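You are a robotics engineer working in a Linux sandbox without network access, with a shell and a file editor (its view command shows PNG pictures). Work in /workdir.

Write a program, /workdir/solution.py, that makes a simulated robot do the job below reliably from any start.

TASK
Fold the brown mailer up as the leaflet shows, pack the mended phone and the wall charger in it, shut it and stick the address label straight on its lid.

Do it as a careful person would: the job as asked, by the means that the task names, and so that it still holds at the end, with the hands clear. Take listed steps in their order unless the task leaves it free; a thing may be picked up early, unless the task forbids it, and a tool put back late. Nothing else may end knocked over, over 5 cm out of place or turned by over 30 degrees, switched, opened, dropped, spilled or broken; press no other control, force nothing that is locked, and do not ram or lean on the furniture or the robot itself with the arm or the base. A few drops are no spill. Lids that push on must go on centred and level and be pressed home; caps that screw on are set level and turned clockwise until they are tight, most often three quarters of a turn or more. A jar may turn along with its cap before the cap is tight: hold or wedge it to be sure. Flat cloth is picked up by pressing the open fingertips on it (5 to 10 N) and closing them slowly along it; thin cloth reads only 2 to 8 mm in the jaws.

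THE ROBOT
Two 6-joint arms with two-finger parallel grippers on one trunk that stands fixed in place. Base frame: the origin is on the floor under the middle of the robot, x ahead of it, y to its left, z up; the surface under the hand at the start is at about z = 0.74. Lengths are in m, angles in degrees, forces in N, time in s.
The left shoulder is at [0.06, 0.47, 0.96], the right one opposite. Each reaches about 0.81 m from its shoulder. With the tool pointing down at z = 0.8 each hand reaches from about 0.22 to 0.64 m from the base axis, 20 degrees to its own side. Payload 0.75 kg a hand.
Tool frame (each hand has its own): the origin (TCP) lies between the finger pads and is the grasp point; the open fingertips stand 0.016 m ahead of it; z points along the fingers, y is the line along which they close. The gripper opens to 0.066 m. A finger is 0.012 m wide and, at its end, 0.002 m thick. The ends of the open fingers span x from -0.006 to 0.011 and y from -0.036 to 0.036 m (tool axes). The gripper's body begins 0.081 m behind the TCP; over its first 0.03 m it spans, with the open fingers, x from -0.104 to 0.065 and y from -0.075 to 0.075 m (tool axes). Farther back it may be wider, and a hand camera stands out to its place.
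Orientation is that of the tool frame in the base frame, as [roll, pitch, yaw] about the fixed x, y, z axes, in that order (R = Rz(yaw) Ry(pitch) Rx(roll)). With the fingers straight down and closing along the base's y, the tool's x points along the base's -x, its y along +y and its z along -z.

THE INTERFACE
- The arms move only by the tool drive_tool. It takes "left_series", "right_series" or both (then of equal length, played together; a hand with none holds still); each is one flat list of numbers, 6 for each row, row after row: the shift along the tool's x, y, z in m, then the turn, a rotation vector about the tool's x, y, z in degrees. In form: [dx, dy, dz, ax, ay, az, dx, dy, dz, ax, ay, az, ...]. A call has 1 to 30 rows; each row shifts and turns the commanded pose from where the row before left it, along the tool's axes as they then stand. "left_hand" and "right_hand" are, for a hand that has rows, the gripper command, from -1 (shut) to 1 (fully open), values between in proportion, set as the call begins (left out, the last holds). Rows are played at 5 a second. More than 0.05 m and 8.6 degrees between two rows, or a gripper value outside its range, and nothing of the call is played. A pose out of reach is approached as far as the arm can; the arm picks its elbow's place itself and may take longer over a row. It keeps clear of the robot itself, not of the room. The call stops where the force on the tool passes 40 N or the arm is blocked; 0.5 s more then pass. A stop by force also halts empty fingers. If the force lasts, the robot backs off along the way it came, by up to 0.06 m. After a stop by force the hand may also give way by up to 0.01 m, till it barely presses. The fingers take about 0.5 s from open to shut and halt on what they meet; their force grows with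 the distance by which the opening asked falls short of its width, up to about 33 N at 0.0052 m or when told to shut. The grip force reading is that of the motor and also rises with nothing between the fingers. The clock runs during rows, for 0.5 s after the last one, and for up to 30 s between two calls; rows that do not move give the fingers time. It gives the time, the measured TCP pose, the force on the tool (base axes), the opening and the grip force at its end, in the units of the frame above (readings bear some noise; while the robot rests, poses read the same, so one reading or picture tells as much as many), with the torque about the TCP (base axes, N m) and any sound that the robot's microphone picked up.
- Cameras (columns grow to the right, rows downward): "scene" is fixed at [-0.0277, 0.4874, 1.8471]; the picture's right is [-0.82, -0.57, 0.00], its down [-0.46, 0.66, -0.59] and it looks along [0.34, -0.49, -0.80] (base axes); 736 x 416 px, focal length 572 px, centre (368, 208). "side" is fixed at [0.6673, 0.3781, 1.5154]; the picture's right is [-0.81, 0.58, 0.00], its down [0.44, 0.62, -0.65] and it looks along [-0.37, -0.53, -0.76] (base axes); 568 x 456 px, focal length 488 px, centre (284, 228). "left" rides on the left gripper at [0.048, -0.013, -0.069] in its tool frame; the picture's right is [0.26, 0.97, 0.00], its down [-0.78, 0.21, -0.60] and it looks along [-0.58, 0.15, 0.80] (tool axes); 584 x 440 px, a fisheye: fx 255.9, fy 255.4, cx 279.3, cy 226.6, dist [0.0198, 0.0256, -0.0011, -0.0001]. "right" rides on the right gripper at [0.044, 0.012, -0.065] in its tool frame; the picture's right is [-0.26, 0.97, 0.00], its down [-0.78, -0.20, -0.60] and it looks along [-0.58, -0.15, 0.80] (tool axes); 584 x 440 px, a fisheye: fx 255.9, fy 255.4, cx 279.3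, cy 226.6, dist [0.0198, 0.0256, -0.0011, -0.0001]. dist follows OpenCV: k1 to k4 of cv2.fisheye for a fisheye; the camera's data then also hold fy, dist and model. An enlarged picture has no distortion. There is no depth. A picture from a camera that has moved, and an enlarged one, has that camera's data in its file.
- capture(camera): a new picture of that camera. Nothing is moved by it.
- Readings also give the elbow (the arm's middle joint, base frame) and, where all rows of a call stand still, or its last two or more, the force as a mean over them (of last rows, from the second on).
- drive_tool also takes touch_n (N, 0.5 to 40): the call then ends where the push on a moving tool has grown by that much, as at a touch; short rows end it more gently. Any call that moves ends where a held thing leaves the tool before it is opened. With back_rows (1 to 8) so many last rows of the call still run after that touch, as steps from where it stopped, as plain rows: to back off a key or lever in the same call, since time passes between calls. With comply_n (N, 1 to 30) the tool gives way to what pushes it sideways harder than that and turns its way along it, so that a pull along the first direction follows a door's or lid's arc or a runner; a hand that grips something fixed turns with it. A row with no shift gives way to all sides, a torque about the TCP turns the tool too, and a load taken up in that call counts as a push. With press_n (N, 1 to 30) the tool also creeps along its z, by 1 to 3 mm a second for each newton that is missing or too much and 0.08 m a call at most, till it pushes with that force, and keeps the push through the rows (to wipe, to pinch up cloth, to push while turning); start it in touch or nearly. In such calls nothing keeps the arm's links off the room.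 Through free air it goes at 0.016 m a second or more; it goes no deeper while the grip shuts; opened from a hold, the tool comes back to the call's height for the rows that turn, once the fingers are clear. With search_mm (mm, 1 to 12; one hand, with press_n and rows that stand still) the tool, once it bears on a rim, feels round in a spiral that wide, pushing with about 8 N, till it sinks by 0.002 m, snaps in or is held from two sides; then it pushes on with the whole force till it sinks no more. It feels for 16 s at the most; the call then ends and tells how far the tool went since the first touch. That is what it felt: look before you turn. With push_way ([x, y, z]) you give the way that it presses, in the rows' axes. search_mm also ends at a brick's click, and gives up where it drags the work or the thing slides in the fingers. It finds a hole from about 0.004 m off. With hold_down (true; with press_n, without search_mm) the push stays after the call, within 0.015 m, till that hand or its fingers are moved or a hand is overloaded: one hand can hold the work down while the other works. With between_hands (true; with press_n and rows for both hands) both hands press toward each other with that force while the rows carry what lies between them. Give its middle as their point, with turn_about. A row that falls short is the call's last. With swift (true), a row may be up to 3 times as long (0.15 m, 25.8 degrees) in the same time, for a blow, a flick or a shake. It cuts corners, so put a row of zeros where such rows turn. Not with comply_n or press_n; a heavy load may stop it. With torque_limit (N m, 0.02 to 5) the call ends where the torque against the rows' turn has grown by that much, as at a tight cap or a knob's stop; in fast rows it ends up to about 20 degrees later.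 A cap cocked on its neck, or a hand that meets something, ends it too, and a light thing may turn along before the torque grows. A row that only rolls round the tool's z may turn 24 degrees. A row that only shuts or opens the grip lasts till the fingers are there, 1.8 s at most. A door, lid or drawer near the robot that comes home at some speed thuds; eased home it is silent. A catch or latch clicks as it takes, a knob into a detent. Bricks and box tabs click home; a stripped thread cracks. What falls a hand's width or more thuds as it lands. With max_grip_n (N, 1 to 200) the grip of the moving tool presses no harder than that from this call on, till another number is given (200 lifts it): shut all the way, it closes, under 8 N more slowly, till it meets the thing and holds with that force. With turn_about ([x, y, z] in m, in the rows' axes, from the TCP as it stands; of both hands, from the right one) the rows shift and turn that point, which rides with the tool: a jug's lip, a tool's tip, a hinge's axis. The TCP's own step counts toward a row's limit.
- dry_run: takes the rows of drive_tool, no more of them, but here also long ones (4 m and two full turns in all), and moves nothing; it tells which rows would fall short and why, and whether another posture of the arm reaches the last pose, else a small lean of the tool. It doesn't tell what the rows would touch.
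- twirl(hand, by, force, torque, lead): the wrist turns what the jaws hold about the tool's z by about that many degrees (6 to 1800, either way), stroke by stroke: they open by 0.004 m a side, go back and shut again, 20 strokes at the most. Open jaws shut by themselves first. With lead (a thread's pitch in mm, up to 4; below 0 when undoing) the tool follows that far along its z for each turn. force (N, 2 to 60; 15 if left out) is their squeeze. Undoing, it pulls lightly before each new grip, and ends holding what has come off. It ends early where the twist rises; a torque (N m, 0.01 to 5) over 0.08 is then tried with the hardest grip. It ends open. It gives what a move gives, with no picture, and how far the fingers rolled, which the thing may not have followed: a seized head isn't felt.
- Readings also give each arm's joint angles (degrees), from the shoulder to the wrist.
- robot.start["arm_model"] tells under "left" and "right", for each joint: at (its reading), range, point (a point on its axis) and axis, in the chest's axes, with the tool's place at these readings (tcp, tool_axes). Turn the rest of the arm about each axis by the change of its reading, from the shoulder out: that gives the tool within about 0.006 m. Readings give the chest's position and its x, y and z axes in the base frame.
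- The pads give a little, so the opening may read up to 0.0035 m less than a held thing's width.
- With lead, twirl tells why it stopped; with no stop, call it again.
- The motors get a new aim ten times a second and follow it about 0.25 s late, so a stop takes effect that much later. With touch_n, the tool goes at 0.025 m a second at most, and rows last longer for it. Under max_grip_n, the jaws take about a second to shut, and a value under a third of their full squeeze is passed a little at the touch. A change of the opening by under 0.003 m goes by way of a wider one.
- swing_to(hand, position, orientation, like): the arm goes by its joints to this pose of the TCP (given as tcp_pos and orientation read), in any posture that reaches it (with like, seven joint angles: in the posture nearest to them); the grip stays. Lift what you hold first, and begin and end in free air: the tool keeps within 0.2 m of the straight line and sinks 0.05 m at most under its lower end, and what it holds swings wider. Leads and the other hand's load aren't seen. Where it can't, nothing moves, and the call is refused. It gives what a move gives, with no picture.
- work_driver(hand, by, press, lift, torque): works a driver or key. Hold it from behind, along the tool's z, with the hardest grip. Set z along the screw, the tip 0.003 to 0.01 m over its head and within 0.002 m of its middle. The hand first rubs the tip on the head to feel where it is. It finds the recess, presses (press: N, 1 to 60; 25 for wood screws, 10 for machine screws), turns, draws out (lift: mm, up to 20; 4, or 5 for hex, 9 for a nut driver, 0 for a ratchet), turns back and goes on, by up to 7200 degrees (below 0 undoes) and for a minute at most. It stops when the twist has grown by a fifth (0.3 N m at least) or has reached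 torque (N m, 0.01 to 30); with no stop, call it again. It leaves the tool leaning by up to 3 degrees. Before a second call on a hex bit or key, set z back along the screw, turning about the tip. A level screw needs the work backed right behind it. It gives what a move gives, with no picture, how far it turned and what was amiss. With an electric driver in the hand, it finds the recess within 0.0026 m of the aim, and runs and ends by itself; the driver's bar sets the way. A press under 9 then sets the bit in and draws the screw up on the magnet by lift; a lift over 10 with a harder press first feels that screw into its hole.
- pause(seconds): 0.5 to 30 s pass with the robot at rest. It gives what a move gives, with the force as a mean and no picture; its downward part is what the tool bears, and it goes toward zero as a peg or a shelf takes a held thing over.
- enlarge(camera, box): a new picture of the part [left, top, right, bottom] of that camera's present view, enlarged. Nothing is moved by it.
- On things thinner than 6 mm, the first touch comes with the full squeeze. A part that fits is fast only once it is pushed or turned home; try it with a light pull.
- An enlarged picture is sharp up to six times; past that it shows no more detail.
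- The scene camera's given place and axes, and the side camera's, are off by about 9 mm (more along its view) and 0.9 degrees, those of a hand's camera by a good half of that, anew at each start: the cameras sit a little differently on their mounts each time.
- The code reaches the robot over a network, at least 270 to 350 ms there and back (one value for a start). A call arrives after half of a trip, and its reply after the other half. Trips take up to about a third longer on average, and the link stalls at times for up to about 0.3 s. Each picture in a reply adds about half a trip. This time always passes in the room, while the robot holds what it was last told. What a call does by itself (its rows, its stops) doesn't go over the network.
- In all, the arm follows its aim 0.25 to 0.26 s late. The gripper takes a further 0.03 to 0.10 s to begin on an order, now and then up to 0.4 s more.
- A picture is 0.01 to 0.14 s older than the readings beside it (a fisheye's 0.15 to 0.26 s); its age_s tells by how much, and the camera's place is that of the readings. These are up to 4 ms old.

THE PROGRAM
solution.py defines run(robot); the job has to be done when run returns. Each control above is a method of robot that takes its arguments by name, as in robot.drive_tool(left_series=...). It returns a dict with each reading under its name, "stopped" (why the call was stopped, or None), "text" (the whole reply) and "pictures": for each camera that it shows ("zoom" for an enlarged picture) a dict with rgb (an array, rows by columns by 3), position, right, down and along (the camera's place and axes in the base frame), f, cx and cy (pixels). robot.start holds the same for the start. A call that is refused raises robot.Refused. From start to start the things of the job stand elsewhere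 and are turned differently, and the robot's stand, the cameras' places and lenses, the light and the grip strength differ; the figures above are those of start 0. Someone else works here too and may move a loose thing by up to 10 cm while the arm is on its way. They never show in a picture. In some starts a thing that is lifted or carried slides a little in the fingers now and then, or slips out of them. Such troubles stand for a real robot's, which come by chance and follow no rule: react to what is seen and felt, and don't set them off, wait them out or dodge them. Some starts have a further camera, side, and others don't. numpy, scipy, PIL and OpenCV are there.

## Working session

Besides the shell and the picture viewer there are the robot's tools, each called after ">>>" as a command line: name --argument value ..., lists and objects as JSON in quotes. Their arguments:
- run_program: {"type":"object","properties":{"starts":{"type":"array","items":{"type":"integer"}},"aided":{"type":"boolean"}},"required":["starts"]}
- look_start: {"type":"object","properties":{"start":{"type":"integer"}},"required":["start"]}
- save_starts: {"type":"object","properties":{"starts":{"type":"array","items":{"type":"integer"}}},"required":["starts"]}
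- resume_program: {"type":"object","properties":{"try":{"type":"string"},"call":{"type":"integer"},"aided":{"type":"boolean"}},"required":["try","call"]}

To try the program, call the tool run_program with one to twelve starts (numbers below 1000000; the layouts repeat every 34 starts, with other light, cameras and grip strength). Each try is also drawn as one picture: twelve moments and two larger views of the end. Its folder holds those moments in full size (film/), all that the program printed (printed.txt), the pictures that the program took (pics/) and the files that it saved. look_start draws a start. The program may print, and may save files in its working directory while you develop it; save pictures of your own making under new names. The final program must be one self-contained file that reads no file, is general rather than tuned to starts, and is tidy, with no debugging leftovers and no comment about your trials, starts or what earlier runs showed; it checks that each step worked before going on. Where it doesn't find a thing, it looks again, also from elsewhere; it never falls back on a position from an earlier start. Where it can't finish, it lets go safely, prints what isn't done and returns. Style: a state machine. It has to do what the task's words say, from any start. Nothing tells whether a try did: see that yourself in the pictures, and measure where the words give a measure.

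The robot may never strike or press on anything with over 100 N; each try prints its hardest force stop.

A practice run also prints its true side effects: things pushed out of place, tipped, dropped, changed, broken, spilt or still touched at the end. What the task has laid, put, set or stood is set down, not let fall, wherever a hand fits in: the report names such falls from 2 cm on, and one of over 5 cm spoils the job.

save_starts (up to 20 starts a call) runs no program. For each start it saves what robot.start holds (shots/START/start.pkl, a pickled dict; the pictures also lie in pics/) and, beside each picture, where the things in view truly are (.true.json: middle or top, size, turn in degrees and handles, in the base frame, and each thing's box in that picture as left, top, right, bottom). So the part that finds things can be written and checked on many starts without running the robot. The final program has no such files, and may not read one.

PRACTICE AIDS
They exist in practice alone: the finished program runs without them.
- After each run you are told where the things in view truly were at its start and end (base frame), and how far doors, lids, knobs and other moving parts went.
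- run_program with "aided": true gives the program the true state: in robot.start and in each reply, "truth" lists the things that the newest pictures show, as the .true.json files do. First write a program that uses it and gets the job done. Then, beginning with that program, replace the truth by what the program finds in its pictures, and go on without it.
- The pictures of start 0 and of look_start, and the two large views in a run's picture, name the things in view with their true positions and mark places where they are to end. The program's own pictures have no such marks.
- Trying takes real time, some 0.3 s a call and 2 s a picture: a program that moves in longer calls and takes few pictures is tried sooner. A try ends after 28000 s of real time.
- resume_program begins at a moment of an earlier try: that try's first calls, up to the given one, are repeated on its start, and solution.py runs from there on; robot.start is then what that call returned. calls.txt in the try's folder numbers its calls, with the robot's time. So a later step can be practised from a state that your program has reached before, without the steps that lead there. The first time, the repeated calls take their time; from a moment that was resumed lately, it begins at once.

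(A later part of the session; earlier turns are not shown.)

```bash
cd /workdir; cat src/job.py
```

```text
# ---------------------------------------------------------------- the job

ROLLING = ((80, 97, 14, 45, 0.5), (68, 91, 12, 45, 1), (58, 82, 8, 47, 1.5), (51, 71, 4, 48, 2), (48, 60, 0, 49, 2),
           (47, 50, 0, 48, 1), (52, 38, 0, 42, 1), (58, 26, 0, 34, 1), (59, 11, 0, 32, 0))   # u, z, lean, opening, force
TILTING = ((-35, 16, 0), (-20, 16, 3), (-5, 16, 15), (8, 17, 28), (16, 20, 36), (24, 23, 36))
TUCKING = ((28, 68, 26, 38), (35, 82, 33, 36), (42, 96, 40, 35), (49, 108, 46, 34), (57, 116, 50, 34), (66, 114, 51, 32),
           (74, 108, 49, 24), (80, 102, 47, 15))


class Job(Planner):
    """The states. Each looks, does what is left of its step, checks it and names the next state."""

    def __init__(self, robot):
        super().__init__(robot)
        self.packed = []

    def survey(self):
        """Find the blank, look at it from all round to learn the true places of hands and cameras, and map the table."""
        for side, arm in self.arm.items():
            self.swing(side, arm.q)
        score, box = find_blank([self.capture(name) for name in self.cameras])
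        self.box = box if score > 0.35 else on_table(0.3, 0, -90)
        pictures = self.tour()
        self.keep('tour', pictures)  #dev
        score, self.box = find_blank(pictures)
        if score < 0.3 or self.calibrate(pictures) < 5:
            raise Trouble('the flat mailer is not found')
        pictures = [p for p in pictures if p.name in SIDES or p.name in self.trusted]
        things = self.find_all(pictures)
        self.room = Room(*relief(pictures, self.box, things), things)
        return 'clear_table'

    def clear_table(self):
        """Set aside goods that lie close to the blank or where the open lid will be."""
        self.clear_away(np.vstack([card_points(self.box, self.folds), grid(np.arange(0.3, 0.58, 0.012), np.arange(-0.12, 0.2, 0.012), [TABLE])]))
        return 'stand_front'

    def expect(self, least, *creases):
        """Look at these creases; they have to be folded at least so far."""
        self.look(*creases)
        for crease in creases:
            if self.folds[crease] < least:
                raise Trouble(f'the {crease} stands at {self.folds[crease]:.0f} degrees')

    def buckle(self, wall, least):
        """Hold the card down behind a wall's crease, push against it from the front and lift it by friction."""
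        self.look(wall)
        start = max(self.folds[wall], 0)
        if start >= least:
            return
        spot, push, lift, most = (100, 7, 1.7, 66) if wall == 'back' else (30, 10, 2.5, 58)
        behind = lambda s: (OTHER[s], on_card(OTHER[s], -8, spot, (24, 25)), 0)
        side, spin = self.make_room({(s, spin): [behind(s)] + [(s, at_edge(s, spin, wall, a, 5), OPEN) for a in (0, 30, most)]
                                     for spin in (0, 180) for s in BOTH}, across=True)
        other, down = OTHER[side], 3 * (start < 4)
        at = lambda a, off=0: raised(at_edge(side, spin, wall, a, off), -min(start, 12))

        def bend(angles, share=1., down=0.):
            a = angles[-1]
            force = share * self.box[:3, :3] @ [0, push * cosd(a) + lift * sind(a), min(a / 12, 1) * lift * cosd(a) - push * sind(a) - down]
            self.go({side: [self.box @ at(a) for a in angles]}, step=0.008, force={side: force, other: -force * [0.7, 0.7, 0] - 14 * UP})
            self.st(f'bend{a:.0f}', side)  #dev
            if self.error(side) @ self.box[:3, 1] < -0.03:
                raise Slipped('the finger has slipped off the edge')
        self.let_go()
        self.park(side)
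        self.press(14, behind(side))
        self.reach(side, raised(at(start, 8), 66 if wall == 'back' else 25), OPEN)
        self.work(side, [raised(at(start, 8), 6)], step=0.012)
        self.settle(side, within=0.0015)
        self.work(side, [at(start, 5)], (0, 0, -down), step=0.002)
        self.st('landed')  #dev
        for share in (0.5, 1):
            bend([start] * 3, share, down)
        steps = [start] + [a for a in (20, 40, most) if a > start]
        for a, b in zip(steps, steps[1:]):
            bend(np.linspace(a, b, 5)[1:])
        bend([50, 40, 30], 0.4)
        bend([26, 22], 0)
        self.work(side, [at(22, 12), raised(at(22, 12), 70)], step=0.015)
        self.folds[wall] = 25
        self.lift_off(other)
        self.park(other, side)
        self.expect(min(start + 3, least), wall)
        raise Again

    def stand_front(self):
        """Push the front wall over, with the floor held down, so far that it stays upright."""
        self.buckle('front', 17)
        start = self.folds['front']
        floor = lambda s: (s, on_card(s, 54, 30, (28, 0)), 0)
        side = self.make_room({s: [floor(OTHER[s]), (s, before_front(s, start, 12), 0), (s, on_front(s, 155), 0)] for s in BOTH})
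        other = OTHER[side]
        self.let_go()
        self.park(side)
        self.press(16, floor(other))
        self.reach(side, raised(before_front(side, start, 12), 45), 0)
        self.work(side, [before_front(side, start, 12)], step=0.015)
        self.settle(side, within=0.002)
        for a in (a for a in (start + 1, 40, 60, 90, 120, 140, 150, 155) if a > start):
            push = self.box[:3, :3] @ (np.array([0, min(2.5 / sind(a) + 1.5, 8), 0]) if a < 70 else 2.5 * np.array([0, sind(a), cosd(a)]))
            poses = [before_front(side, x) if x < 65 else on_front(side, x) for x in np.linspace(start, a, 4)[1:]]
            self.go({side: [self.box @ T for T in poses]}, step=0.012, force={side: push, other: -16 * UP - push * [0.4, 0.4, 0]})
            if a<95: self.st('push',side)  #dev
            start = a
        self.st('front')  #dev
        self.go({side: [self.box @ on_front(side, a) for a in np.linspace(155, 70, 8)]}, force={side: np.zeros(3), other: -16 * UP})
        self.work(side, [raised(on_front(side, 70), 40)])
        self.folds['front'] = 80
        self.lift_off(other)
        self.park(other, side)
        self.expect(72, 'front')
        return 'stand_back'

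    def stand_back(self):
        """Push the lid over from behind, so far that the back wall stays upright."""
        self.buckle('back', 21)
        start = min(self.folds['back'], 80) - 9
        wall = lambda s: (s, on_card(s, 160, 0, (25, 0), 180), 0.06)
        side = self.make_room({s: [wall(OTHER[s]), (s, backed(behind_back(s, start), 45), 0)]
                               + [(s, behind_back(s, a), 0) for a in (start, 60, 80, 95, 110, 125, 162)] for s in BOTH})
        self.let_go()
        self.press(15, wall(OTHER[side]))
        self.travel(side, self.box @ backed(behind_back(side, start), 45), 0)
        self.work(side, [behind_back(side, start)], step=0.015)
        for a, force in ((90, 0.5), (120, 1), (146, 3), (162, 15)):
            self.work(side, [behind_back(side, x) for x in np.linspace(start, a, 7)], force * np.array([0, -sind(a), cosd(a)]),
                      step=0.025, wait=1)
            start = a
        self.st('back')  #dev
        self.work(side, [behind_back(side, 146)], (0, 0, 0))
        self.work(side, [behind_back(side, a) for a in np.linspace(140, 80, 10)] + [backed(behind_back(side, 80), 80)])
        self.folds['back'] = 81
        self.lift_off(OTHER[side])
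        self.park(OTHER[side], side)
        self.expect(70, 'back')
        return 'fold_ears'

    def steady(self, side, needs, *grip):
        """Have the other hand hold the mailer down where this one has room for its needs."""
        self.hold(OTHER[side], *grip)
        self.make_room({side: needs})
        self.bear_down(8, OTHER[side])
        self.follow()

    def fold_ears(self):
        """Push each ear in past square, so that it springs back to square."""
        for side in SIDES:
            for wall, v in WALLS.items():
                ear = f'{side} {wall} ear'
                if self.folds[ear] > 74:
                    continue
                start = self.folds[ear]
                near = on_ear(side, wall, start, 14)
                self.steady(side, [(side, T, 0) for T in (backed(near, 40), near)]
                            + [(side, on_ear(side, wall, a), 0) for a in (0, 30, 60, 90, 160)])
                self.travel(side, self.box @ backed(near, 40), 0)
                self.work(side, [near], step=0.015)
                self.settle(side, within=0.002)
                for a in (a for a in (45, 100, 130, 160) if a > start):
                    self.work(side, [on_ear(side, wall, x) for x in np.linspace(start, a, 5)[1:]], (-sind(a), -v * cosd(a), 0), step=0.012)
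                    self.follow()
                    start = a
                self.st(ear, side)  #dev
                self.work(side, [on_ear(side, wall, a) for a in (135, 110, 95, 85)] + [backed(on_ear(side, wall, 85), 60)], (0, 0, 0), step=0.012)
                self.folds[ear] = 82
                self.expect(74, ear)
            self.right_back(side)
        return 'fold_sides'

    def right_back(self, side):
        """Ease the back wall upright again, if it has been drawn back."""
        if self.folds['back'] < 79 and self.holder == OTHER[side]:
            near = on_back(side, self.folds['back'], 12)
            self.steady(side, [(side, T, 0) for T in (backed(near, 70), near)])
            self.travel(side, self.box @ backed(near, 70), 0)
            self.work(side, [near], step=0.02)
            self.work(side, [on_back(side, 96)], (0, -1, 0), step=0.005)
            self.work(side, [on_back(side, 80, 6)], (0, 0, 0), step=0.004)
            self.work(side, [backed(on_back(side, 80, 10), 70)])
            self.folds['back'] = 81
            self.look('back')

    def fold_sides(self):
        """Raise each outer wall and roll its inner wall over the ears till the tab clicks into its slot."""
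        for side in BOTH:
            chain = [f'{side} {part}' for part in ('outer', 'top', 'inner')]
            if self.folds[chain[0]] > 80:
                continue
            self.steady(side, [(side, T, 0) for T in (under_side(side, 235), under_side(side, 182), on_side(side, 50), on_side(side, 92))]
                        + [(side, astride_side(side, *ROLLING[k][:4]), 0.049) for k in (0, -1)] + [(side, on_rim(side, 60), 0)])
            self.raise_side(side)
            self.roll_side(side)
            self.folds.update(dict.fromkeys(chain, 90))
            self.folds.update({f'{side} front ear': 90, f'{side} back ear': 90, 'back': 86})
            self.park(side)
            self.expect(80, chain[0])
        return 'fold_wings'

    def raise_side(self, side):
        """Tilt the mailer so that a finger gets under the flat side, and sweep that up."""
        other = OTHER[side]
        home, start = self.arm[other].goal, self.folds[f'{side} outer']
        reach, most = (0.212, 12) if self.folds[f'{other} outer'] < 45 else (0.09, 15)
        edge = self.box @ pose([-SIGN[side] * reach, 0, 0])
        tilted = lambda a: edge @ pose(R=rot([0, -SIGN[side] * np.radians(a), 0])) @ inv(edge) @ home
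        self.travel(side, self.box @ under_side(side, 235), 0)
        self.go({other: [tilted(a) for a in (4, 8, most)]}, force={other: np.zeros(3)})
        self.work(side, [under_side(side, 182)], step=0.012)
        self.go({side: [self.box @ on_side(side, a) for a in (22, 30, 38)], other: [tilted(a) for a in (8, 4, 0)]}, step=0.012)
        self.bear_down(8, other)
        self.follow()
        self.st('lowered')  #dev
        for a in (65, 92):
            self.work(side, [on_side(side, a - d) for d in (18, 9, 0)], (-0.7 * sind(a), 0, 0.7 * cosd(a)), step=0.015)
            self.follow()
        self.st('up')  #dev
        self.look(near=side)

    def roll_side(self, side):
        """One finger keeps the outer wall up while the other turns the inner wall down and closes it against the ears."""
        at = lambda *args: astride_side(side, *args)
        gently = {'max_grip_n': 25, 'sliding': True}
        self.work(side, [at(88, 100, 15, 0)])
        self.settle(side, within=0.002, tries=2)
        for u, z, lean, gap, force in ROLLING:
            self.work(side, [at(u, z, lean, gap)], (0, 0, -force), gap / 1000, step=0.008, **gently)
            if z in (71,50,11): self.st('roll',side)  #dev
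        self.work(side, [at(90 - gap, z, 0, gap) for gap, z in ((26, 11), (20, 13), (14, 15), (9, 17))], (0, 0, 1), 0,
                  step=0.004, wait=3, **gently)
        self.st('closed', side)  #dev
        clicks = self.clicks
        for k, (top, S, F) in enumerate(((17, 8, 15), (35, 12, 17), (35, 7, 14), (35, 20, 17))):
            if k:
                self.work(side, [at(78.5, 10, 0, 13)], (0, 0, 0), 0.013, sliding=True, wait=2)
                self.st('eased', side)  #dev
                self.work(side, [at(78.5, top, 0, 13)], step=0.01, sliding=True)
            self.close(side, 0, S, wait=4)
            self.work(side, [at(81, 6, 0, 9)], (0, 0, -F), step=0.003, sliding=True, wait=1)
            self.st(f'down{S}', side)  #dev
            if self.clicks > clicks:
                break
        self.relax(side)
        self.close(side, 0.03)
        self.st('open', side)  #dev
        self.work(side, [at(69, 80, 0, 30)])
        self.work(side, [on_rim(side, 70)], gap=0, turn=8)
        self.settle(side)
        self.work(side, [on_rim(side, 61)], step=0.003)
        self.bear_down(9, side)
        self.st('rim', side)  #dev
        self.lift_off(side)

    def fold_wings(self):
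        """Push each wing of the lid in past square."""
        for side, grip in (('left', (45, 25)), ('right', (20, 12))):
            wing = f'{side} wing'
            if self.folds[wing] > 84:
                continue
            start = self.folds[wing]
            near = on_wing(side, start, 34)
            self.steady(side, [(side, T, 0) for T in (backed(near, 50), near, on_wing(side, 70), on_wing(side, 172))], *grip)
            self.travel(side, self.box @ backed(near, 50), 0)
            self.work(side, [near], step=0.015)
            self.settle(side, within=0.002)
            for a in (a for a in (20, 45, 70, 100, 130, 160, 172) if a > start):
                self.work(side, [on_wing(side, x) for x in np.linspace(start, a, 4)], (-1.6 * sind(a), -1.6 * cosd(a), 0), step=0.012)
                self.follow()
                start = a
            self.st(wing, side)  #dev
            self.work(side, [on_wing(side, a) for a in (150, 130, 110, 95, 85)] + [backed(on_wing(side, 85), 60)], (0, 0, 0), step=0.012)
            self.folds[wing] = 94
            self.expect(84, wing)
        return 'fold_tuck'

    def fold_tuck(self):
        """Crease the tuck flap and lean the lid back, out of the way of the packing."""
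        side = 'right'
        at = lambda lid, tuck: pinching_tuck(side, self.folds['back'], lid, tuck)
        self.look('lid', 'tuck')
        start = np.array([self.folds['lid'], self.folds['tuck']])
        self.steady(side, [(side, T, OPEN) for T in (backed(at(*start), 40), at(-46, 62), at(-92, 125))], 20, 12)
        self.travel(side, self.box @ backed(at(*start), 40), OPEN)
        self.work(side, [at(*start)], step=0.015)
        self.settle(side, within=0.002)
        if self.close(side, 0, wait=4) < 0.0008:
            raise Trouble('the tuck flap is not between the fingers')
        there_and_back = [*np.linspace(start, (-92, 125), 9)[1:], (-72, 98), (-52, 72)]
        self.work(side, [at(*folds) for folds in there_and_back], step=0.015, sliding=True)
        self.close(side, 0.04)
        self.go({side: backed(self.arm[side].goal, 50)})
        self.folds.update(lid=-48, tuck=66)
        self.park(side)
        self.look('lid', 'tuck')
        if self.folds['lid'] > -35 or self.folds['tuck'] < 50:
            raise Trouble('the lid does not stay back')
        return 'pack'

    def pack(self):
        """Lay the phone on the floor of the box and the charger on the phone."""
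        for name, floor in zip(GOODS, (CARD, CARD + SIZES['phone'][2])):
            if name in self.packed:
                continue
            self.look()
            self.find(name)
            grips = self.grips(name) or self.grips(name, mailer=False)
            if not grips:
                self.let_go()
                self.fetch(name)
            (lean, frame), spot = next(iter(grips.items())), pose([0, 0.003, floor])
            ways = {k: [('right', spot @ turn @ gripping(lean, z), 0.056) for z in (6, 90)] for k, turn in enumerate(HALF_TURNS)}
            turn = self.make_room(ways, off=[frame @ gripping(lean, z) for z in (5, 50)])
            self.let_go()
            if lean not in self.grips(name):
                self.fetch(name)
            self.pick(name, lean)
            self.go({'right': raised(self.arm['right'].goal, 30)}, step=0.015)
            self.look()
            self.put(name, self.box @ spot @ HALF_TURNS[turn] @ gripping(lean, 6), 85 - floor * 1000)
            self.check_packed(name, self.box @ spot)
            self.packed.append(name)
        self.park('right')
        return 'shut'

    def shut(self):
        """Swing the lid over and steer the tuck flap in behind the front wall, while the other hand steadies the box."""
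        side, other = 'right', 'left'
        self.look('lid', 'tuck')
        lid, stages = self.folds['lid'], TUCKING
        if lid < 85:
            first = behind_lid(side, lid, 16, 0, 22) if lid < 20 else astride_lid(side, lid, self.folds['tuck'], 30, 38)[0]
            poses = [backed(first, 60), first, behind_lid(side, *TILTING[-1]), astride_lid(side, *TUCKING[3])[0], on_lid(side, 91, -9)]
            self.make_room({side: [(other, steadying(other, 60), 0.06)] + [(side, T, OPEN) for T in poses]})
            self.let_go()
            self.press(8, (other, steadying(other, 61.5), 0.06))
            self.travel(side, self.box @ poses[0], OPEN)
            self.work(side, [first], step=0.015)
            self.settle(side, within=0.003)
            if lid < 20:
                self.work(side, [behind_lid(side, *p) for p in [(lid, 16, 0), *TILTING] if p[0] >= lid], (0, -0.7, 0), step=0.015)
            else:
                stages = [(max(lid, p[0]), *p[1:]) for p in TUCKING[1:]]
            for stage in stages:
                T, gap = astride_lid(side, *stage)
                force = np.interp(stage[0], [28, 66], [0.7, 2.8])
                self.work(side, [T], (0, -0.1 * force, -force), gap, step=0.01, max_grip_n=12, sliding=True, wait=1)
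            self.st('astride', side)  #dev
            self.work(side, [on_lid(side, 82)], gap=OPEN, sliding=True)
            self.work(side, [on_lid(side, 91)], (0, 0, -7), step=0.004, sliding=True, wait=1)
            self.work(side, [on_lid(side, 91, -9)], turn=4)
            self.work(side, [on_lid(side, 91, -9, 54)], gap=0.048, max_grip_n=5, wait=5, sliding=True)
            self.close(side, OPEN)
            self.lift_off(*SIDES)
            self.folds.update(lid=91, tuck=88, back=89, front=89)
            self.park(*BOTH)
            self.expect(85, 'lid')
        return 'stick_label'

    def stick_label(self):
        """Peel the label off its feeder, lay it on the lid from its far end on and press that end down."""
        self.look()
        frame = raised(self.find('label'), 75)
        taking = lambda grip: [('left', pinching_label(*grip, back, up), 0.024) for back, up in ((0, 0), (26, 0), (20, 60))]
        margins = {grip: self.hand_margin([frame], taking(grip), but=['label'])[0] for grip in LABEL_GRIPS}
        watching = on_label(85, 40, 55)
        pressing = [('right', T, 0.034) for T in (watching, on_label(), dabbing(-30), dabbing(30))]
        grip = self.make_room({grip: pressing + [('left', laying(grip, *p), 0.008) for p in ((43, 30), (25,), (8,), (8, 0, 22))]
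                               for grip, margin in margins.items() if margin >= min(0.004, max(margins.values()))})
        self.take_label(frame, grip)
        self.travel('right', self.box @ watching, 0)
        self.travel('left', self.box @ laying(grip, 43, 30))
        self.look()
        self.work('left', [laying(grip, 43, 10)], step=0.01)
        self.settle('left')
        fix = self.label_in_hand(grip)
        at = lambda *args: laying(grip, *args) @ fix
        self.work('left', [at(43, 8)], step=0.005, turn=3)
        self.settle('left')
        self.st('over')  #dev
        self.work('left', [at(a) for a in (43, 35, 27, 20, 14)] + [at(8, 0, -1)], step=0.005, sliding=True)
        self.borrowed = None
        self.work('right', [on_label(z=19), on_label(z=5)])
        self.work('right', [on_label(z=-1)], step=0.003)
        self.bear_down(5, 'right')
        self.close('left', 0.008)
        self.work('left', [at(8, 0, 20)], step=0.004, sliding=True)
        self.work('left', [at(8, 50, 30)], sliding=True)
        self.park('left')
        self.lift_off('right')
        return 'press_label'

    def take_label(self, frame, grip):
        at = lambda back, up=0: frame @ pinching_label(*grip, back, up)
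        self.travel('left', at(32, 35), 0.024)
        self.settle('left', within=0.002)
        before, frame = frame, raised(self.find('label', near='left'), 75)
        if np.divide(apart(before, frame), (0.015, 10)).max() > 1:
            raise Trouble('the label has been moved')
        self.go({'left': at(24)})
        self.settle('left')
        self.go({'left': at(0)}, step=0.008)
        self.settle('left')
        self.close('left', 0, wait=4)
        self.st('pinched', 'left')  #dev
        self.borrowed = 'left', at(0)
        self.arm['left'].load = label_in_fingers(grip), np.array([0.052, 0.074, 0.002])
        self.go({'left': [at(2, 8), at(6, 25)]}, step=0.005)
        self.go({'left': at(20, 70)}, step=0.01)

    def press_label(self):
        """Press the label on all over, from its far end to its near end."""
        self.look()
        self.travel('right', self.box @ dabbing(30, 20), 0.034)
        for v, gap in ((30, 0.034), (10, 0.034), (-10, 0.034), (-30, 0.034), (-30, 0), (-5, 0)):
            self.work('right', [dabbing(v, 10)], (0, 0, 0), gap)
            self.work('right', [dabbing(v, 3), dabbing(v, -1)], step=0.004)
            self.bear_down(5, 'right')
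            self.work('right', [dabbing(v, 10)], (0, 0, 0), step=0.006)
        self.park(*BOTH)
        self.expect(85, 'lid')
        self.check_label()
        return 'done'

    def recover(self):
        """Set down what is held, get both hands clear of the work and see how it stands."""
        self.holder = None
        self.relax(*SIDES)
        if self.borrowed:
            (side, T), self.borrowed = self.borrowed, None
            if self.arm[side].gap > 0.008 or side == 'left':
                self.travel(side, raised(T, 35))
                self.go({side: T}, step=0.008, sliding=True)
        for side, arm in self.arm.items():
            if arm.squeeze > 3 and arm.gap > 0.0008:
                self.close(side, min(OPEN, arm.gap + 0.02))
            if arm.T[2, 3] < TABLE + 0.14:
                self.back_off(side)
        self.park(*SIDES)
        if self.room:
            self.look(*CREASES)


def run(robot):
    job, state, failures = Job(robot), 'survey', Counter()
    while state != 'done':
        try:
            state = getattr(job, state)()
        except Again:
            failures[state] += 1
        except (Trouble, robot.Refused) as trouble:
            print(f'{state}: {trouble}')
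            failures[state] += 0.4 if isinstance(trouble, Slipped) else 1
            try:
                job.recover()
            except (Trouble, robot.Refused) as more:
                print(f'getting clear: {more}')
        if failures[state] > 6 - 2 * (STOP != "done"):  #dev
            return  #dev
        if failures[state] > 6:
            print(f'The job is not done: it stops at the step {state}.')
            return
```

```bash
cd /workdir; cat src/shape.py src/card.py src/room.py src/poses.py src/bench.py
```

```text
# ---------------------------------------------------------------- the gripper's shape

def block(x, y, back):
    return [(-1, 0, 0, -x[0]), (1, 0, 0, x[1]), (0, -1, 0, -y[0]), (0, 1, 0, y[1]), (0, 0, 1, -back[0]), (0, 0, -1, back[1])]


def solid(planes):
    planes = np.array(planes, float)
    return planes / np.linalg.norm(planes[:, :3], axis=1)[:, None] * [1, 1, 1, 0.001]


FINGER = solid(block((-23, 30), (0, 27), (0, 87)) + [(0, 1, .47, 2), (1, 0, .35, 5), (-1, 0, .35, 5)])
PALM_BLOCKS = [((-23, 30), (-77, 77), (87, 110)), ((-116, -68), (-24, 24), (107, 150)), ((33, 60), (-35, 35), (82, 110)),
               ((-70, 36), (-36, 36), (110, 240))]
PALM = [solid(block(*b)) for b in PALM_BLOCKS]


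def lattice(*spans, step):
    """Points on the faces of a block."""
    X = grid(*[np.linspace(a, b, int(np.ceil((b - a) / step)) + 1) for a, b in spans])
    return X[((X == X.min(0)) | (X == X.max(0))).any(1)]


STAND_FRONT, STAND_TOP = 0.18, 0.862     # the robot keeps its hands ahead of the one or above the other
STAND_BALLS = grid([0.11, 0.145], np.arange(-0.6, 0.6, 0.025), [0.828], [0.03])
PALM_POINTS = np.vstack([lattice(*b, step=20) for b in PALM_BLOCKS]) * [.001, .001, -.001]
FINGER_POINTS = np.array([(x * min(5 + .35 * d, 26), y * min(2 + .47 * d, 27), -d)
                          for d in (4, 16, 28, 40, 52, 64, 76) for x in (-1, 1) for y in (0, 1)]) / 1000
FINGERTIPS = np.array([[0, 0.035, 0], [0, -0.035, 0]])


def hand_points(T, gap):
    finger = FINGER_POINTS + [0, gap / 2, 0]
    return apply(T, np.vstack([finger, finger * [1, -1, 1], PALM_POINTS]))


def hand_distance(T, gap, X, fingers=True):
    """Roughly how far each point is from a gripper at pose T."""
    L = apply(inv(T), X)
    parts = [(L, part) for part in PALM]
    if fingers:
        parts.append((np.column_stack([L[:, 0], np.abs(L[:, 1]) - gap / 2, L[:, 2]]), FINGER))
    return np.min([(Y @ part[:, :3].T - part[:, 3]).max(1) for Y, part in parts], axis=0)

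# ---------------------------------------------------------------- the mailer
# Its frame lies under the middle of its floor: u to the right, v to the back, z up.

CARD = 0.0026
Panel = namedtuple('Panel', 'parent pivot axis outline')


def panel(parent, pivot, axis, outline):
    outline = np.array(outline) / 1000
    if cv2.contourArea(np.float32(outline), True) < 0:
        outline = outline[::-1]
    return Panel(parent, np.array([*np.divide(pivot, 1000), CARD / 2]), np.array([*axis, 0.]), outline)


def cut_blank():
    """The panels as they lie flat (mm), each with the crease that joins it to its parent."""
    whole = lambda half: half + [(-u, v) for u, v in half[::-1]]
    panels = {
        'floor': panel(None, (0, 0), (1, 0), whole([(88.3, -51.5), (88.3, 51.5)])),
        'front': panel('floor', (0, -51.5), (-1, 0), whole(
            [(0.01, -100.3), (5.1, -101.7), (8.8, -105.4), (10.2, -110.4), (85, -110.4), (85, -51.5)])),
        'back': panel('floor', (0, 51.5), (1, 0), whole([(85, 51.5), (85, 110.6)])),
        'lid': panel('back', (0, 110.6), (1, 0), whole([(77, 110.6), (77, 210.2)])),
        'tuck': panel('lid', (0, 210.2), (1, 0), whole(
            [(72.1, 210.2), (72.1, 240.7), (70.5, 249), (65.7, 256.3), (58.5, 261), (50, 262.7)]))}
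    ear = [(85, 107.8), (107.7, 106.7), (131.5, 92.7), (131.5, 59.2), (127.3, 55), (85, 54.5)]
    flaps = (
        ('outer', 'floor', 88.3, [(88.3, -51.5), (93, -52.8), (147.3, -52.8), (147.3, 52.8), (93, 52.8), (88.3, 51.5)]),
        ('top', '{} outer', 147.3, [(147.3, -48.6), (154.1, -48.6), (154.1, 48.6), (147.3, 48.6)]),
        ('inner', '{} top', 154.1, [(154.1, -48.6), (209.6, -45.5), (209.6, -9.1), (212.6, -7), (212.6, 7), (209.6, 9.1),
                                    (209.6, 45.5), (154.1, 48.6)]),
        ('front ear', 'front', 85, [(u, -v) for u, v in ear]),
        ('back ear', 'back', 85, ear),
        ('wing', 'lid', 77, [(77, 203.3), (126.3, 186.2), (126.3, 155), (115, 136.7), (101.5, 122.7), (91.5, 117), (77, 113.7)]))
    for side, sign in SIGN.items():
        for name, parent, crease, outline in flaps:
            panels[f'{side} {name}'] = panel(parent.format(side), (sign * crease, 0), (0, -sign), [(sign * u, v) for u, v in outline])
    return panels


PANELS = cut_blank()
NAMES = list(PANELS)
CREASES = NAMES[1:]
SLOTS = [np.array([(s * 78.8, -10.9), (s * 78.8, 10.9), (s * 83.4, 10.9), (s * 83.4, -10.9)][::s]) / 1000 for s in (-1, 1)]


def carries(crease, name):
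    return name is not None and (name == crease or carries(crease, PANELS[name].parent))


def panel_poses(folds):
    """Where each panel is, in the mailer's frame, when the creases are folded by these angles."""
    poses = {'floor': np.eye(4)}
    for name in CREASES:
        p = PANELS[name]
        R = rot(p.axis * np.radians(folds.get(name, 0.)))
        poses[name] = poses[p.parent] @ pose(p.pivot - R @ p.pivot, R)
    return poses


def along_outline(outline, step):
    """Points along a polygon, and the outward direction at each."""
    points, outward = [], []
    for a, b in zip(outline, np.roll(outline, -1, 0)):
        n = int(round(np.linalg.norm(b - a) / step))
        points += [a + (b - a) * (k + 0.5) / n for k in range(n)]
        outward += [unit(b - a)[::-1] * [1, -1]] * n
    return np.array(points), np.array(outward)


def rim_samples():
    """Points round all panels: the panel, the place, the outward direction and the crease (0 at a cut edge)."""
    rows = []
    for k, (name, own) in enumerate(PANELS.items()):
        joins = [c for c in CREASES if name in (c, PANELS[c].parent)]
        for outline in [own.outline] + SLOTS * (name == 'floor'):
            for xy, out in zip(*along_outline(outline, 0.005)):
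                on = [c for c in joins if abs((xy - PANELS[c].pivot[:2]) @ PANELS[c].axis[1::-1]) < 1e-4]
                rows.append([k, *xy, 0, *out, 0, NAMES.index(on[0]) if on else 0])
    rows = np.array(rows)
    return rows[:, 0].astype(int), rows[:, 1:4], rows[:, 4:7], rows[:, 7].astype(int)


RIM_PANEL, RIM, RIM_OUT, RIM_CREASE = rim_samples()
CARRIES = np.array([[carries(c, name) for c in CREASES] for name in NAMES])


def inside(outline, xy):
    a, b, x, y = outline.T, np.roll(outline, -1, 0).T, xy[:, :1], xy[:, 1:2]
    return (((a[1] > y) != (b[1] > y)) & (x < a[0] + (y - a[1]) * (b[0] - a[0]) / (b[1] - a[1] + 1e-12))).sum(1) % 2 == 1


def panel_fill(name):
    outline = PANELS[name].outline
    xy = grid(*[np.arange(a + 0.006, b, 0.012) for a, b in zip(outline.min(0), outline.max(0))])
    xy = np.vstack([xy[inside(outline, xy)], RIM[RIM_PANEL == NAMES.index(name), :2][::2]])
    return np.column_stack([xy, np.full(len(xy), CARD / 2)])


FILL = {name: panel_fill(name) for name in NAMES}


def card_points(box, folds):
    return np.vstack([apply(box @ T, FILL[name]) for name, T in panel_poses(folds).items()])


def edges_in_view(folds, eye):
    """The edges that an eye sees: points, outward directions, directions along them and their panels."""
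    frames = np.array(list(panel_poses(folds).values()))
    eyes = np.einsum('kji,kj->ki', frames[:, :3, :3], eye - frames[:, :3, 3])
    faces = CARD * (eyes[:, 2] > CARD / 2)
    R = frames[RIM_PANEL, :3, :3]
    X = np.einsum('nij,nj->ni', R, RIM + faces[RIM_PANEL, None] * UP) + frames[RIM_PANEL, :3, 3]
    far = np.linalg.norm(eye - X, axis=1)
    bent = np.array([True] + [abs(folds.get(c, 0)) > 25 for c in CREASES])
    seen = (np.abs(eyes[RIM_PANEL, 2]) > 0.12 * far) & bent[RIM_CREASE]
    for k, name in enumerate(NAMES):
        L = apply(inv(frames[k]), X)
        t = (faces[k] - L[:, 2]) / (eyes[k, 2] - L[:, 2] + 1e-12)
        behind = np.flatnonzero(seen & (RIM_PANEL != k) & (t * far > 0.001) & (t < 1))
        seen[behind[inside(PANELS[name].outline, L[behind] + t[behind, None] * (eyes[k] - L[behind]))]] = False
    out = np.einsum('nij,nj->ni', R[seen], RIM_OUT[seen])
    return X[seen], out, np.cross(out, R[seen, :, 2]), RIM_PANEL[seen]

# ---------------------------------------------------------------- the room on the table

SIZES = {'phone': np.array([0.112, 0.049, 0.016]), 'charger': np.array([0.069, 0.035, 0.018]),
         'label': np.array([0.052, 0.074, 0.075]), 'feeder': np.array([0.12, 0.118, 0.075])}
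CELL = 0.004
MAP_X, MAP_Y, MAP_Z = np.arange(0.06, 0.9, CELL), np.arange(-0.64, 0.64, CELL), np.arange(CELL / 2, 0.32, CELL)


def signed_distance(solid):
    return np.float32(ndimage.distance_transform_edt(~solid) - ndimage.distance_transform_edt(solid) + solid - 0.5) * CELL


def look_up(field, X):
    cells = np.rint((X - [MAP_X[0], MAP_Y[0], TABLE + MAP_Z[0]]) / CELL).astype(np.int32)
    return field[tuple(cells[..., i].clip(0, n - 1) for i, n in enumerate(field.shape))]


def block_distance(T, size, X):
    """How far points are from a block that stands on the table at pose T."""
    d = np.abs(apply(inv(T), X) - size * UP / 2) - size / 2
    return np.linalg.norm(d.clip(0), axis=-1) + d.max(-1).clip(max=0)


class Room:
    """The table's outline, the heights of what stands on it for good, and the loose things."""

    def __init__(self, table, heights, things):
        self.table, self.things = signed_distance(~table), things
        self.field = signed_distance(heights[..., None] > MAP_Z)

    def support(self, X):
        """How far points are from the table's edge, on its inner side."""
        return look_up(self.table, X)

    def clearance(self, X, but=()):
        d = look_up(self.field, X)
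        for name, T in self.things.items():
            if name not in but:
                near = (np.abs(X[..., 0] - T[0, 3]) < 0.12) & (np.abs(X[..., 1] - T[1, 3]) < 0.12)
                d[near] = np.minimum(d[near], block_distance(T, SIZES[name], X[near]))
        return d


def carried(frames, X):
    """The points X as each of many frames carries them."""
    return np.float32(X) @ np.float32(frames[:, :3, :3]).transpose(0, 2, 1) + np.float32(frames[:, None, :3, 3])


def frames_at(places):
    frames = np.tile(pose([0, 0, TABLE]), (len(places), 1, 1))
    frames[:, :2, 3], frames[:, :3, :3] = places[:, :2], Rotation.from_euler('z', places[:, 2:], degrees=True).as_matrix()
    return frames

# ---------------------------------------------------------------- hand poses in the mailer's frame

WALLS = {'back': 1, 'front': -1}


def hand(side, tip, lean=(0, 0), spin=-90, finger=None, gap=66, low=False):
    """A hand pose (mm), written for the right hand and mirrored for the left.

    lean: to where the hand leans from its tip, along u and v; spin: on which side its camera is;
    finger: the tip is that of the finger on this side; low: the tip's lowest corner counts."""
    mirror = np.array([SIGN[side], 1, 1])
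    z = -unit([*np.tan(np.radians(lean)), 1]) * mirror
    R = axes(z, np.cross(-UP, np.array([cosd(spin), sind(spin), 0]) * mirror))
    p = np.array(tip, float) * mirror / 1000
    if finger is not None:
        p -= R[:, 1] * np.sign(R[:, 1] @ (np.array([*finger, 0]) * mirror)) * gap / 2000
    if low:
        p[2] += 0.005 * abs(R[2, 0]) + 0.002 * abs(R[2, 1])
    return pose(p, R)


def touching(side, name, spot, folds, lean, spin, off=0):
    """The pose that lays shut fingertips on the outer face of a panel of the right half, or off mm from it.

    Where the finger's flank would meet the panel's edge first, the tip stands that much farther off."""
    P = panel_poses(folds)[name]
    normal, edge = -P[:3, 2], apply(P, RIM[RIM_PANEL == NAMES.index(name)])
    tip = apply(P, [spot[0] / 1000, spot[1] / 1000, 0]) * 1000
    tip += normal * (np.abs(normal @ hand('right', tip, lean, spin)[:3, :2]) @ [5, 2])
    while hand_distance(hand('right', tip, lean, spin), 0, edge).min() < 0:
        tip += normal
    return hand(side, tip + off * normal, lean, spin)


def on_card(side, u, v, lean, spin=-90):
    return hand(side, [u, v, CARD * 1000], lean, spin, low=True)


def at_edge(side, spin, wall, a, off=0):
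    """The open hand's near finger at the edge of the panel before this wall's crease, which is lifted by a degrees."""
    r = 104.5 if wall == 'back' else 59
    return hand(side, [18, 51.5 * WALLS[wall] - r * cosd(a) - off, r * sind(a)], (4, -12 - 0.2 * a), spin, (0, -1))


def before_front(side, a, off=0):
    """Shut fingers whose flank meets the front wall's edge."""
    return hand(side, [25, -61 - 59 * cosd(a) - off, max(6, 59 * sind(a) - 15)], (22, -5))


def on_front(side, a):
    return touching(side, 'front', (25, -96), {'front': a}, (22, -5), -90)


def behind_back(side, a):
    """Shut fingers under the lid, then ever nearer to the back crease as the wall goes over."""
    r, lean = np.interp(a, [85, 140, 146], [180, 65, 50]), (np.interp(a, [70, 125], [58, 20]), np.interp(a, [70, 110], [0, 10]))
    return hand(side, [np.interp(a, [85, 140], [45, 10]), 51.5 + r * cosd(a) + 6 * sind(a), r * sind(a) - 3 * cosd(a)], lean)


def holding(side, front, u=45, lean=25):
    return hand(side, [u, -51.5 - 45 * cosd(front), 32], (lean, 0), 180)


def on_ear(side, wall, a, off=0):
    folds = {'front': 90, 'back': 88, f'right {wall} ear': a}
    return touching(side, f'right {wall} ear', (114, 82 * WALLS[wall]), folds, (55, np.interp(a, [60, 120], [0, -10])), -100, off)


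def on_back(side, a, off=0):
    return touching(side, 'right wing', (97, 135), {'back': a}, (55, 5), -90, off)


def under_side(side, u):
    return hand(side, [u, -12, 22], (50, 0))


def on_side(side, a):
    lean, spin = np.interp(a, [25, 45, 70, 92], [50, 42, 32, 22]), np.interp(a, [45, 70, 92], [-90, -45, 30])
    return touching(side, 'right inner', (186, -12), {'right outer': a}, (lean, 0), spin)


def astride_side(side, u, z, lean, gap):
    return hand(side, [u, -8, z], (lean, -6), 90, (-1, 0), gap)


def on_rim(side, z):
    return hand(side, [79.5, -8, z], (0, -12), 0)


def on_wing(side, a, off=0):
    folds = {'back': np.interp(a, [80, 130], [91, 84]), 'lid': np.interp(a, [70, 140], [10, -8]), 'right wing': a}
    return touching(side, 'right wing', (117, 155), folds, (55, np.interp(a, [60, 150], [0, -25])), -90, off)


def pinching_tuck(side, back, lid, tuck):
    frame = lambda **folds: panel_poses({'back': back, **folds})['tuck']
    tip = apply(frame(), [0, 0.246, CARD / 2]) * 1000
    return frame(lid=lid, tuck=tuck) @ inv(frame()) @ hand(side, [20, *tip[1:]], (20, 4), 180)


def steadying(side, z):
    return hand(side, [86, 0, z], (42, 0), 0, gap=60, low=True)


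def lid_spot(r, lid, tuck=0):
    """A spot (mm) on the outside of the tuck flap, r beyond its crease, or on the lid if r is below zero."""
    poses = panel_poses({'back': np.interp(lid, [-45, -30], [85, 89]), 'lid': lid, 'tuck': tuck})
    return apply(poses['tuck' if r > 0 else 'lid'], [0.02, 0.2102 + r / 1000, 0]) * 1000


def behind_lid(side, lid, r, lean, off=0):
    """The open hand's far finger behind the lid, r from the tuck flap's crease."""
    tip = max(lid_spot(-r, lid), lid_spot(0, lid) - r * np.array([0, sind(lean), cosd(lean)]), key=lambda p: p[1])
    return hand(side, tip + [0, off, 0], (10, lean), 180, (0, 1))


def astride_lid(side, lid, tuck, a, b):
    """One finger on the lid and one on the tuck flap, a and b from their crease: the pose and the opening."""
    A, B = lid_spot(-a, lid), lid_spot(b, lid, tuck)
    gap = np.linalg.norm(A - B)
    return hand(side, A, (10, np.degrees(np.arcsin((B[2] - A[2]) / gap))), 180, (0, 1), gap), gap / 1000


def on_lid(side, lid, lean=0, gap=66):
    return hand(side, lid_spot(-47, lid), (10, lean), 180, (0, 1), gap)


def gripping(lean, z):
    """The right hand across the middle of a thing that lies with its length along u."""
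    return hand('right', [0, 0, z], (lean, 0), 180)


def pinching_label(swing, spin, back=0, up=0):
    """The left hand at the near end of the label, in the label's frame; it may swing about its closing line."""
    T = hand('left', [0, -28 - back, up], (0, -50), spin)
    return T @ pose(R=rot([0, np.radians(swing), 0]))


LABEL_SPOT = pose([0.016, 0, 0.061])
LABEL_GRIPS = ((0, 0), (0, 180), (20, 0), (-20, 180), (40, 0), (-40, 180), (-40, 0), (40, 180))


def laying(grip, a, up=0, back=0):
    """The hand that holds the label by its near end, with its far end on the lid and a degrees between them."""
    return LABEL_SPOT @ pinching_label(*grip, 66 * cosd(a) - 65 + back, 66 * sind(a) + up)


def label_in_fingers(grip):
    """The label's frame in that of the hand, once it stands straight out from the fingers."""
    return inv(pinching_label(*grip)) @ pose([0, -0.028, 0], rot([np.radians(-40), 0, 0])) @ pose([0, 0.028, 0])


def on_label(u=0, v=25, z=0):
    return LABEL_SPOT @ hand('right', [u, v, z], (25, 28), 180, low=True)


def dabbing(v, z=0):
    return LABEL_SPOT @ hand('right', [0, v, z], (0, 0), -90)

# ---------------------------------------------------------------- moving about the bench

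class Bench(Hands):
    """Both hands, with what is known of the mailer and of the things round it."""

    def __init__(self, robot):
        super().__init__(robot)
        self.box, self.folds, self.room = None, dict.fromkeys(CREASES, 0.), None

    def spare(self, T, gap, X, load):
        """The least distance of a hand and its load from the points X, the table, the robot's stand and the things about."""
        P = hand_points(T, gap)
        near = X[np.abs(X - apply(T, [0, 0, -0.08])).max(1) < 0.2]
        distances = [P[:, 2] - TABLE, np.maximum(P[:, 0] - STAND_FRONT, P[:, 2] - STAND_TOP), hand_distance(T, gap, near)]
        if self.room:
            distances.append(self.room.clearance(P))
        if load:
            distances.append(block_distance(T @ load[0], load[1], near))
        return np.concatenate(distances).min()

    def parking(self, side, like=None, beside=None):
        """A pose beside the mailer, and beside the place it is to go to, from which the hand's camera sees it."""
        y = -SIGN[side] * max(-SIGN[side] * T[1, 3] for T in (self.box, self.box if beside is None else beside))
        T = on_table(0.3, np.clip(y, -0.12, 0.06), -90) @ hand(side, [220, 0, 160], (25, 0))
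        T[:3, 3] += np.clip(-SIGN[side] * (y - T[1, 3]) + 0.22, 0, 0.1) * np.array([0, -SIGN[side], 0.7])
        return T if like is None else pose(T[:3, 3], axes(T[:3, 2], like[:3, 1]))

    def routes(self, side, A, B):
        """Poses to go by from A to B: first plain ones, then ever more roundabout ones."""
        over = lambda T, h: raised(T, max(0, h - (T[2, 3] - TABLE) * 1000))
        yield []
        for h in (60, 110, 160):
            yield [over(A, h), over(B, h)]
        for h, back in grid([0, 110, 160], [0, 50]):
            yield [over(backed(A, back), h), self.parking(side, A), self.parking(side, B), over(backed(B, back), h)]
        chance = np.random.default_rng(0)
        for k in range(150):
            out, into = (raised(backed(T, chance.uniform(0, 90)), chance.uniform(0, 30 + k)) for T in (A, B))
            middle = between(out, into, chance.uniform())
            middle[:3, 3] += chance.uniform([-0.12, -0.12, 0], [0.08, 0.12, 0.14])
            yield [out, middle, into]

    def travel(self, side, T, gap=None):
        """Take a hand to a pose by a way that is clear, and set its opening."""
        arm, other = self.arm[side], self.arm[OTHER[side]]
        gap = arm.grip if gap is None else gap
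        A, goal = arm.goal, arm.posture(T)
        if goal is None:
            raise Trouble(f'the {side} hand cannot reach {np.round(T[:3, 3], 3)}')
        X = np.vstack([hand_points(other.T, other.gap), card_points(self.box, self.folds)])
        spare = lambda P: self.spare(P, max(gap, arm.gap), X, arm.load)
        ends = [(spare(E), E) for E in (A, T)]
        best, most = None, -0.012
        for k, route in enumerate(self.routes(side, A, T)):
            stops = [arm.aim] + [arm.posture(P) for P in route] + [goal]
            if any(q is None for q in stops):
                continue
            path, least = [], 1
            for a, b in zip(stops, stops[1:]):
                n = max(np.abs(b - a).max() / 0.13, apart(arm.true(a), arm.true(b))[0] / 0.03)
                path += list(np.linspace(a, b, int(np.ceil(n)) + 1)[1:])
            for P in map(arm.true, path):
                least = min(least, spare(P) - min(0.02, *(e + 0.15 * apart(P, E)[0] for e, E in ends)))
                if least < most:
                    break
            else:
                best, most = path or [goal], least
            if most > -0.001 - 1e-4 * k:
                break
        if k > 9: print('route',k,round(most*1000))  #dev
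        if best is None:
            raise Trouble(f'the {side} hand finds no clear way to {np.round(T[:3, 3], 3)}')
        self.lead({side: best}, {side: gap}, {side: np.zeros(3)}, free=True, wait=1)

    def park(self, *sides, beside=None):
        for side in sides:
            T = self.parking(side, beside=beside)
            if np.divide(apart(self.arm[side].goal, T), (0.03, 5)).max() > 1:
                self.travel(side, T)

    def work(self, side, poses, push=None, gap=None, **options):
        """Lead a hand through poses in the mailer's frame; push is a force in that frame, mirrored for the left hand."""
        force = None if push is None else {side: self.box[:3, :3] @ np.multiply(push, [SIGN[side], 1, 1])}
        self.go({side: [self.box @ T for T in poses]}, force=force, grip=None if gap is None else {side: gap}, **options)

    def bear_down(self, force, *sides):
        self.go({}, force={s: -force * UP for s in sides}, wait=1)

    def relax(self, *sides):
        """Stop pushing, so that the hands stay where they are."""
        for s in sides:
            self.arm[s].trim = np.zeros(6)
        self.lead({s: [self.arm[s].q] for s in sides}, force={s: np.zeros(3) for s in sides})

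    def lift_off(self, *sides):
        self.relax(*sides)
        self.go({s: [raised(self.arm[s].goal, h) for h in (5, 25)] for s in sides}, step=0.012)

    def back_off(self, side, height=0.09):
        """Draw a hand back along its fingers till their tips are at this height."""
        T = self.arm[side].goal
        self.go({side: backed(T, np.clip((TABLE + height - T[2, 3]) / -T[2, 2] * 1000, 20, 110))}, sliding=True)
```

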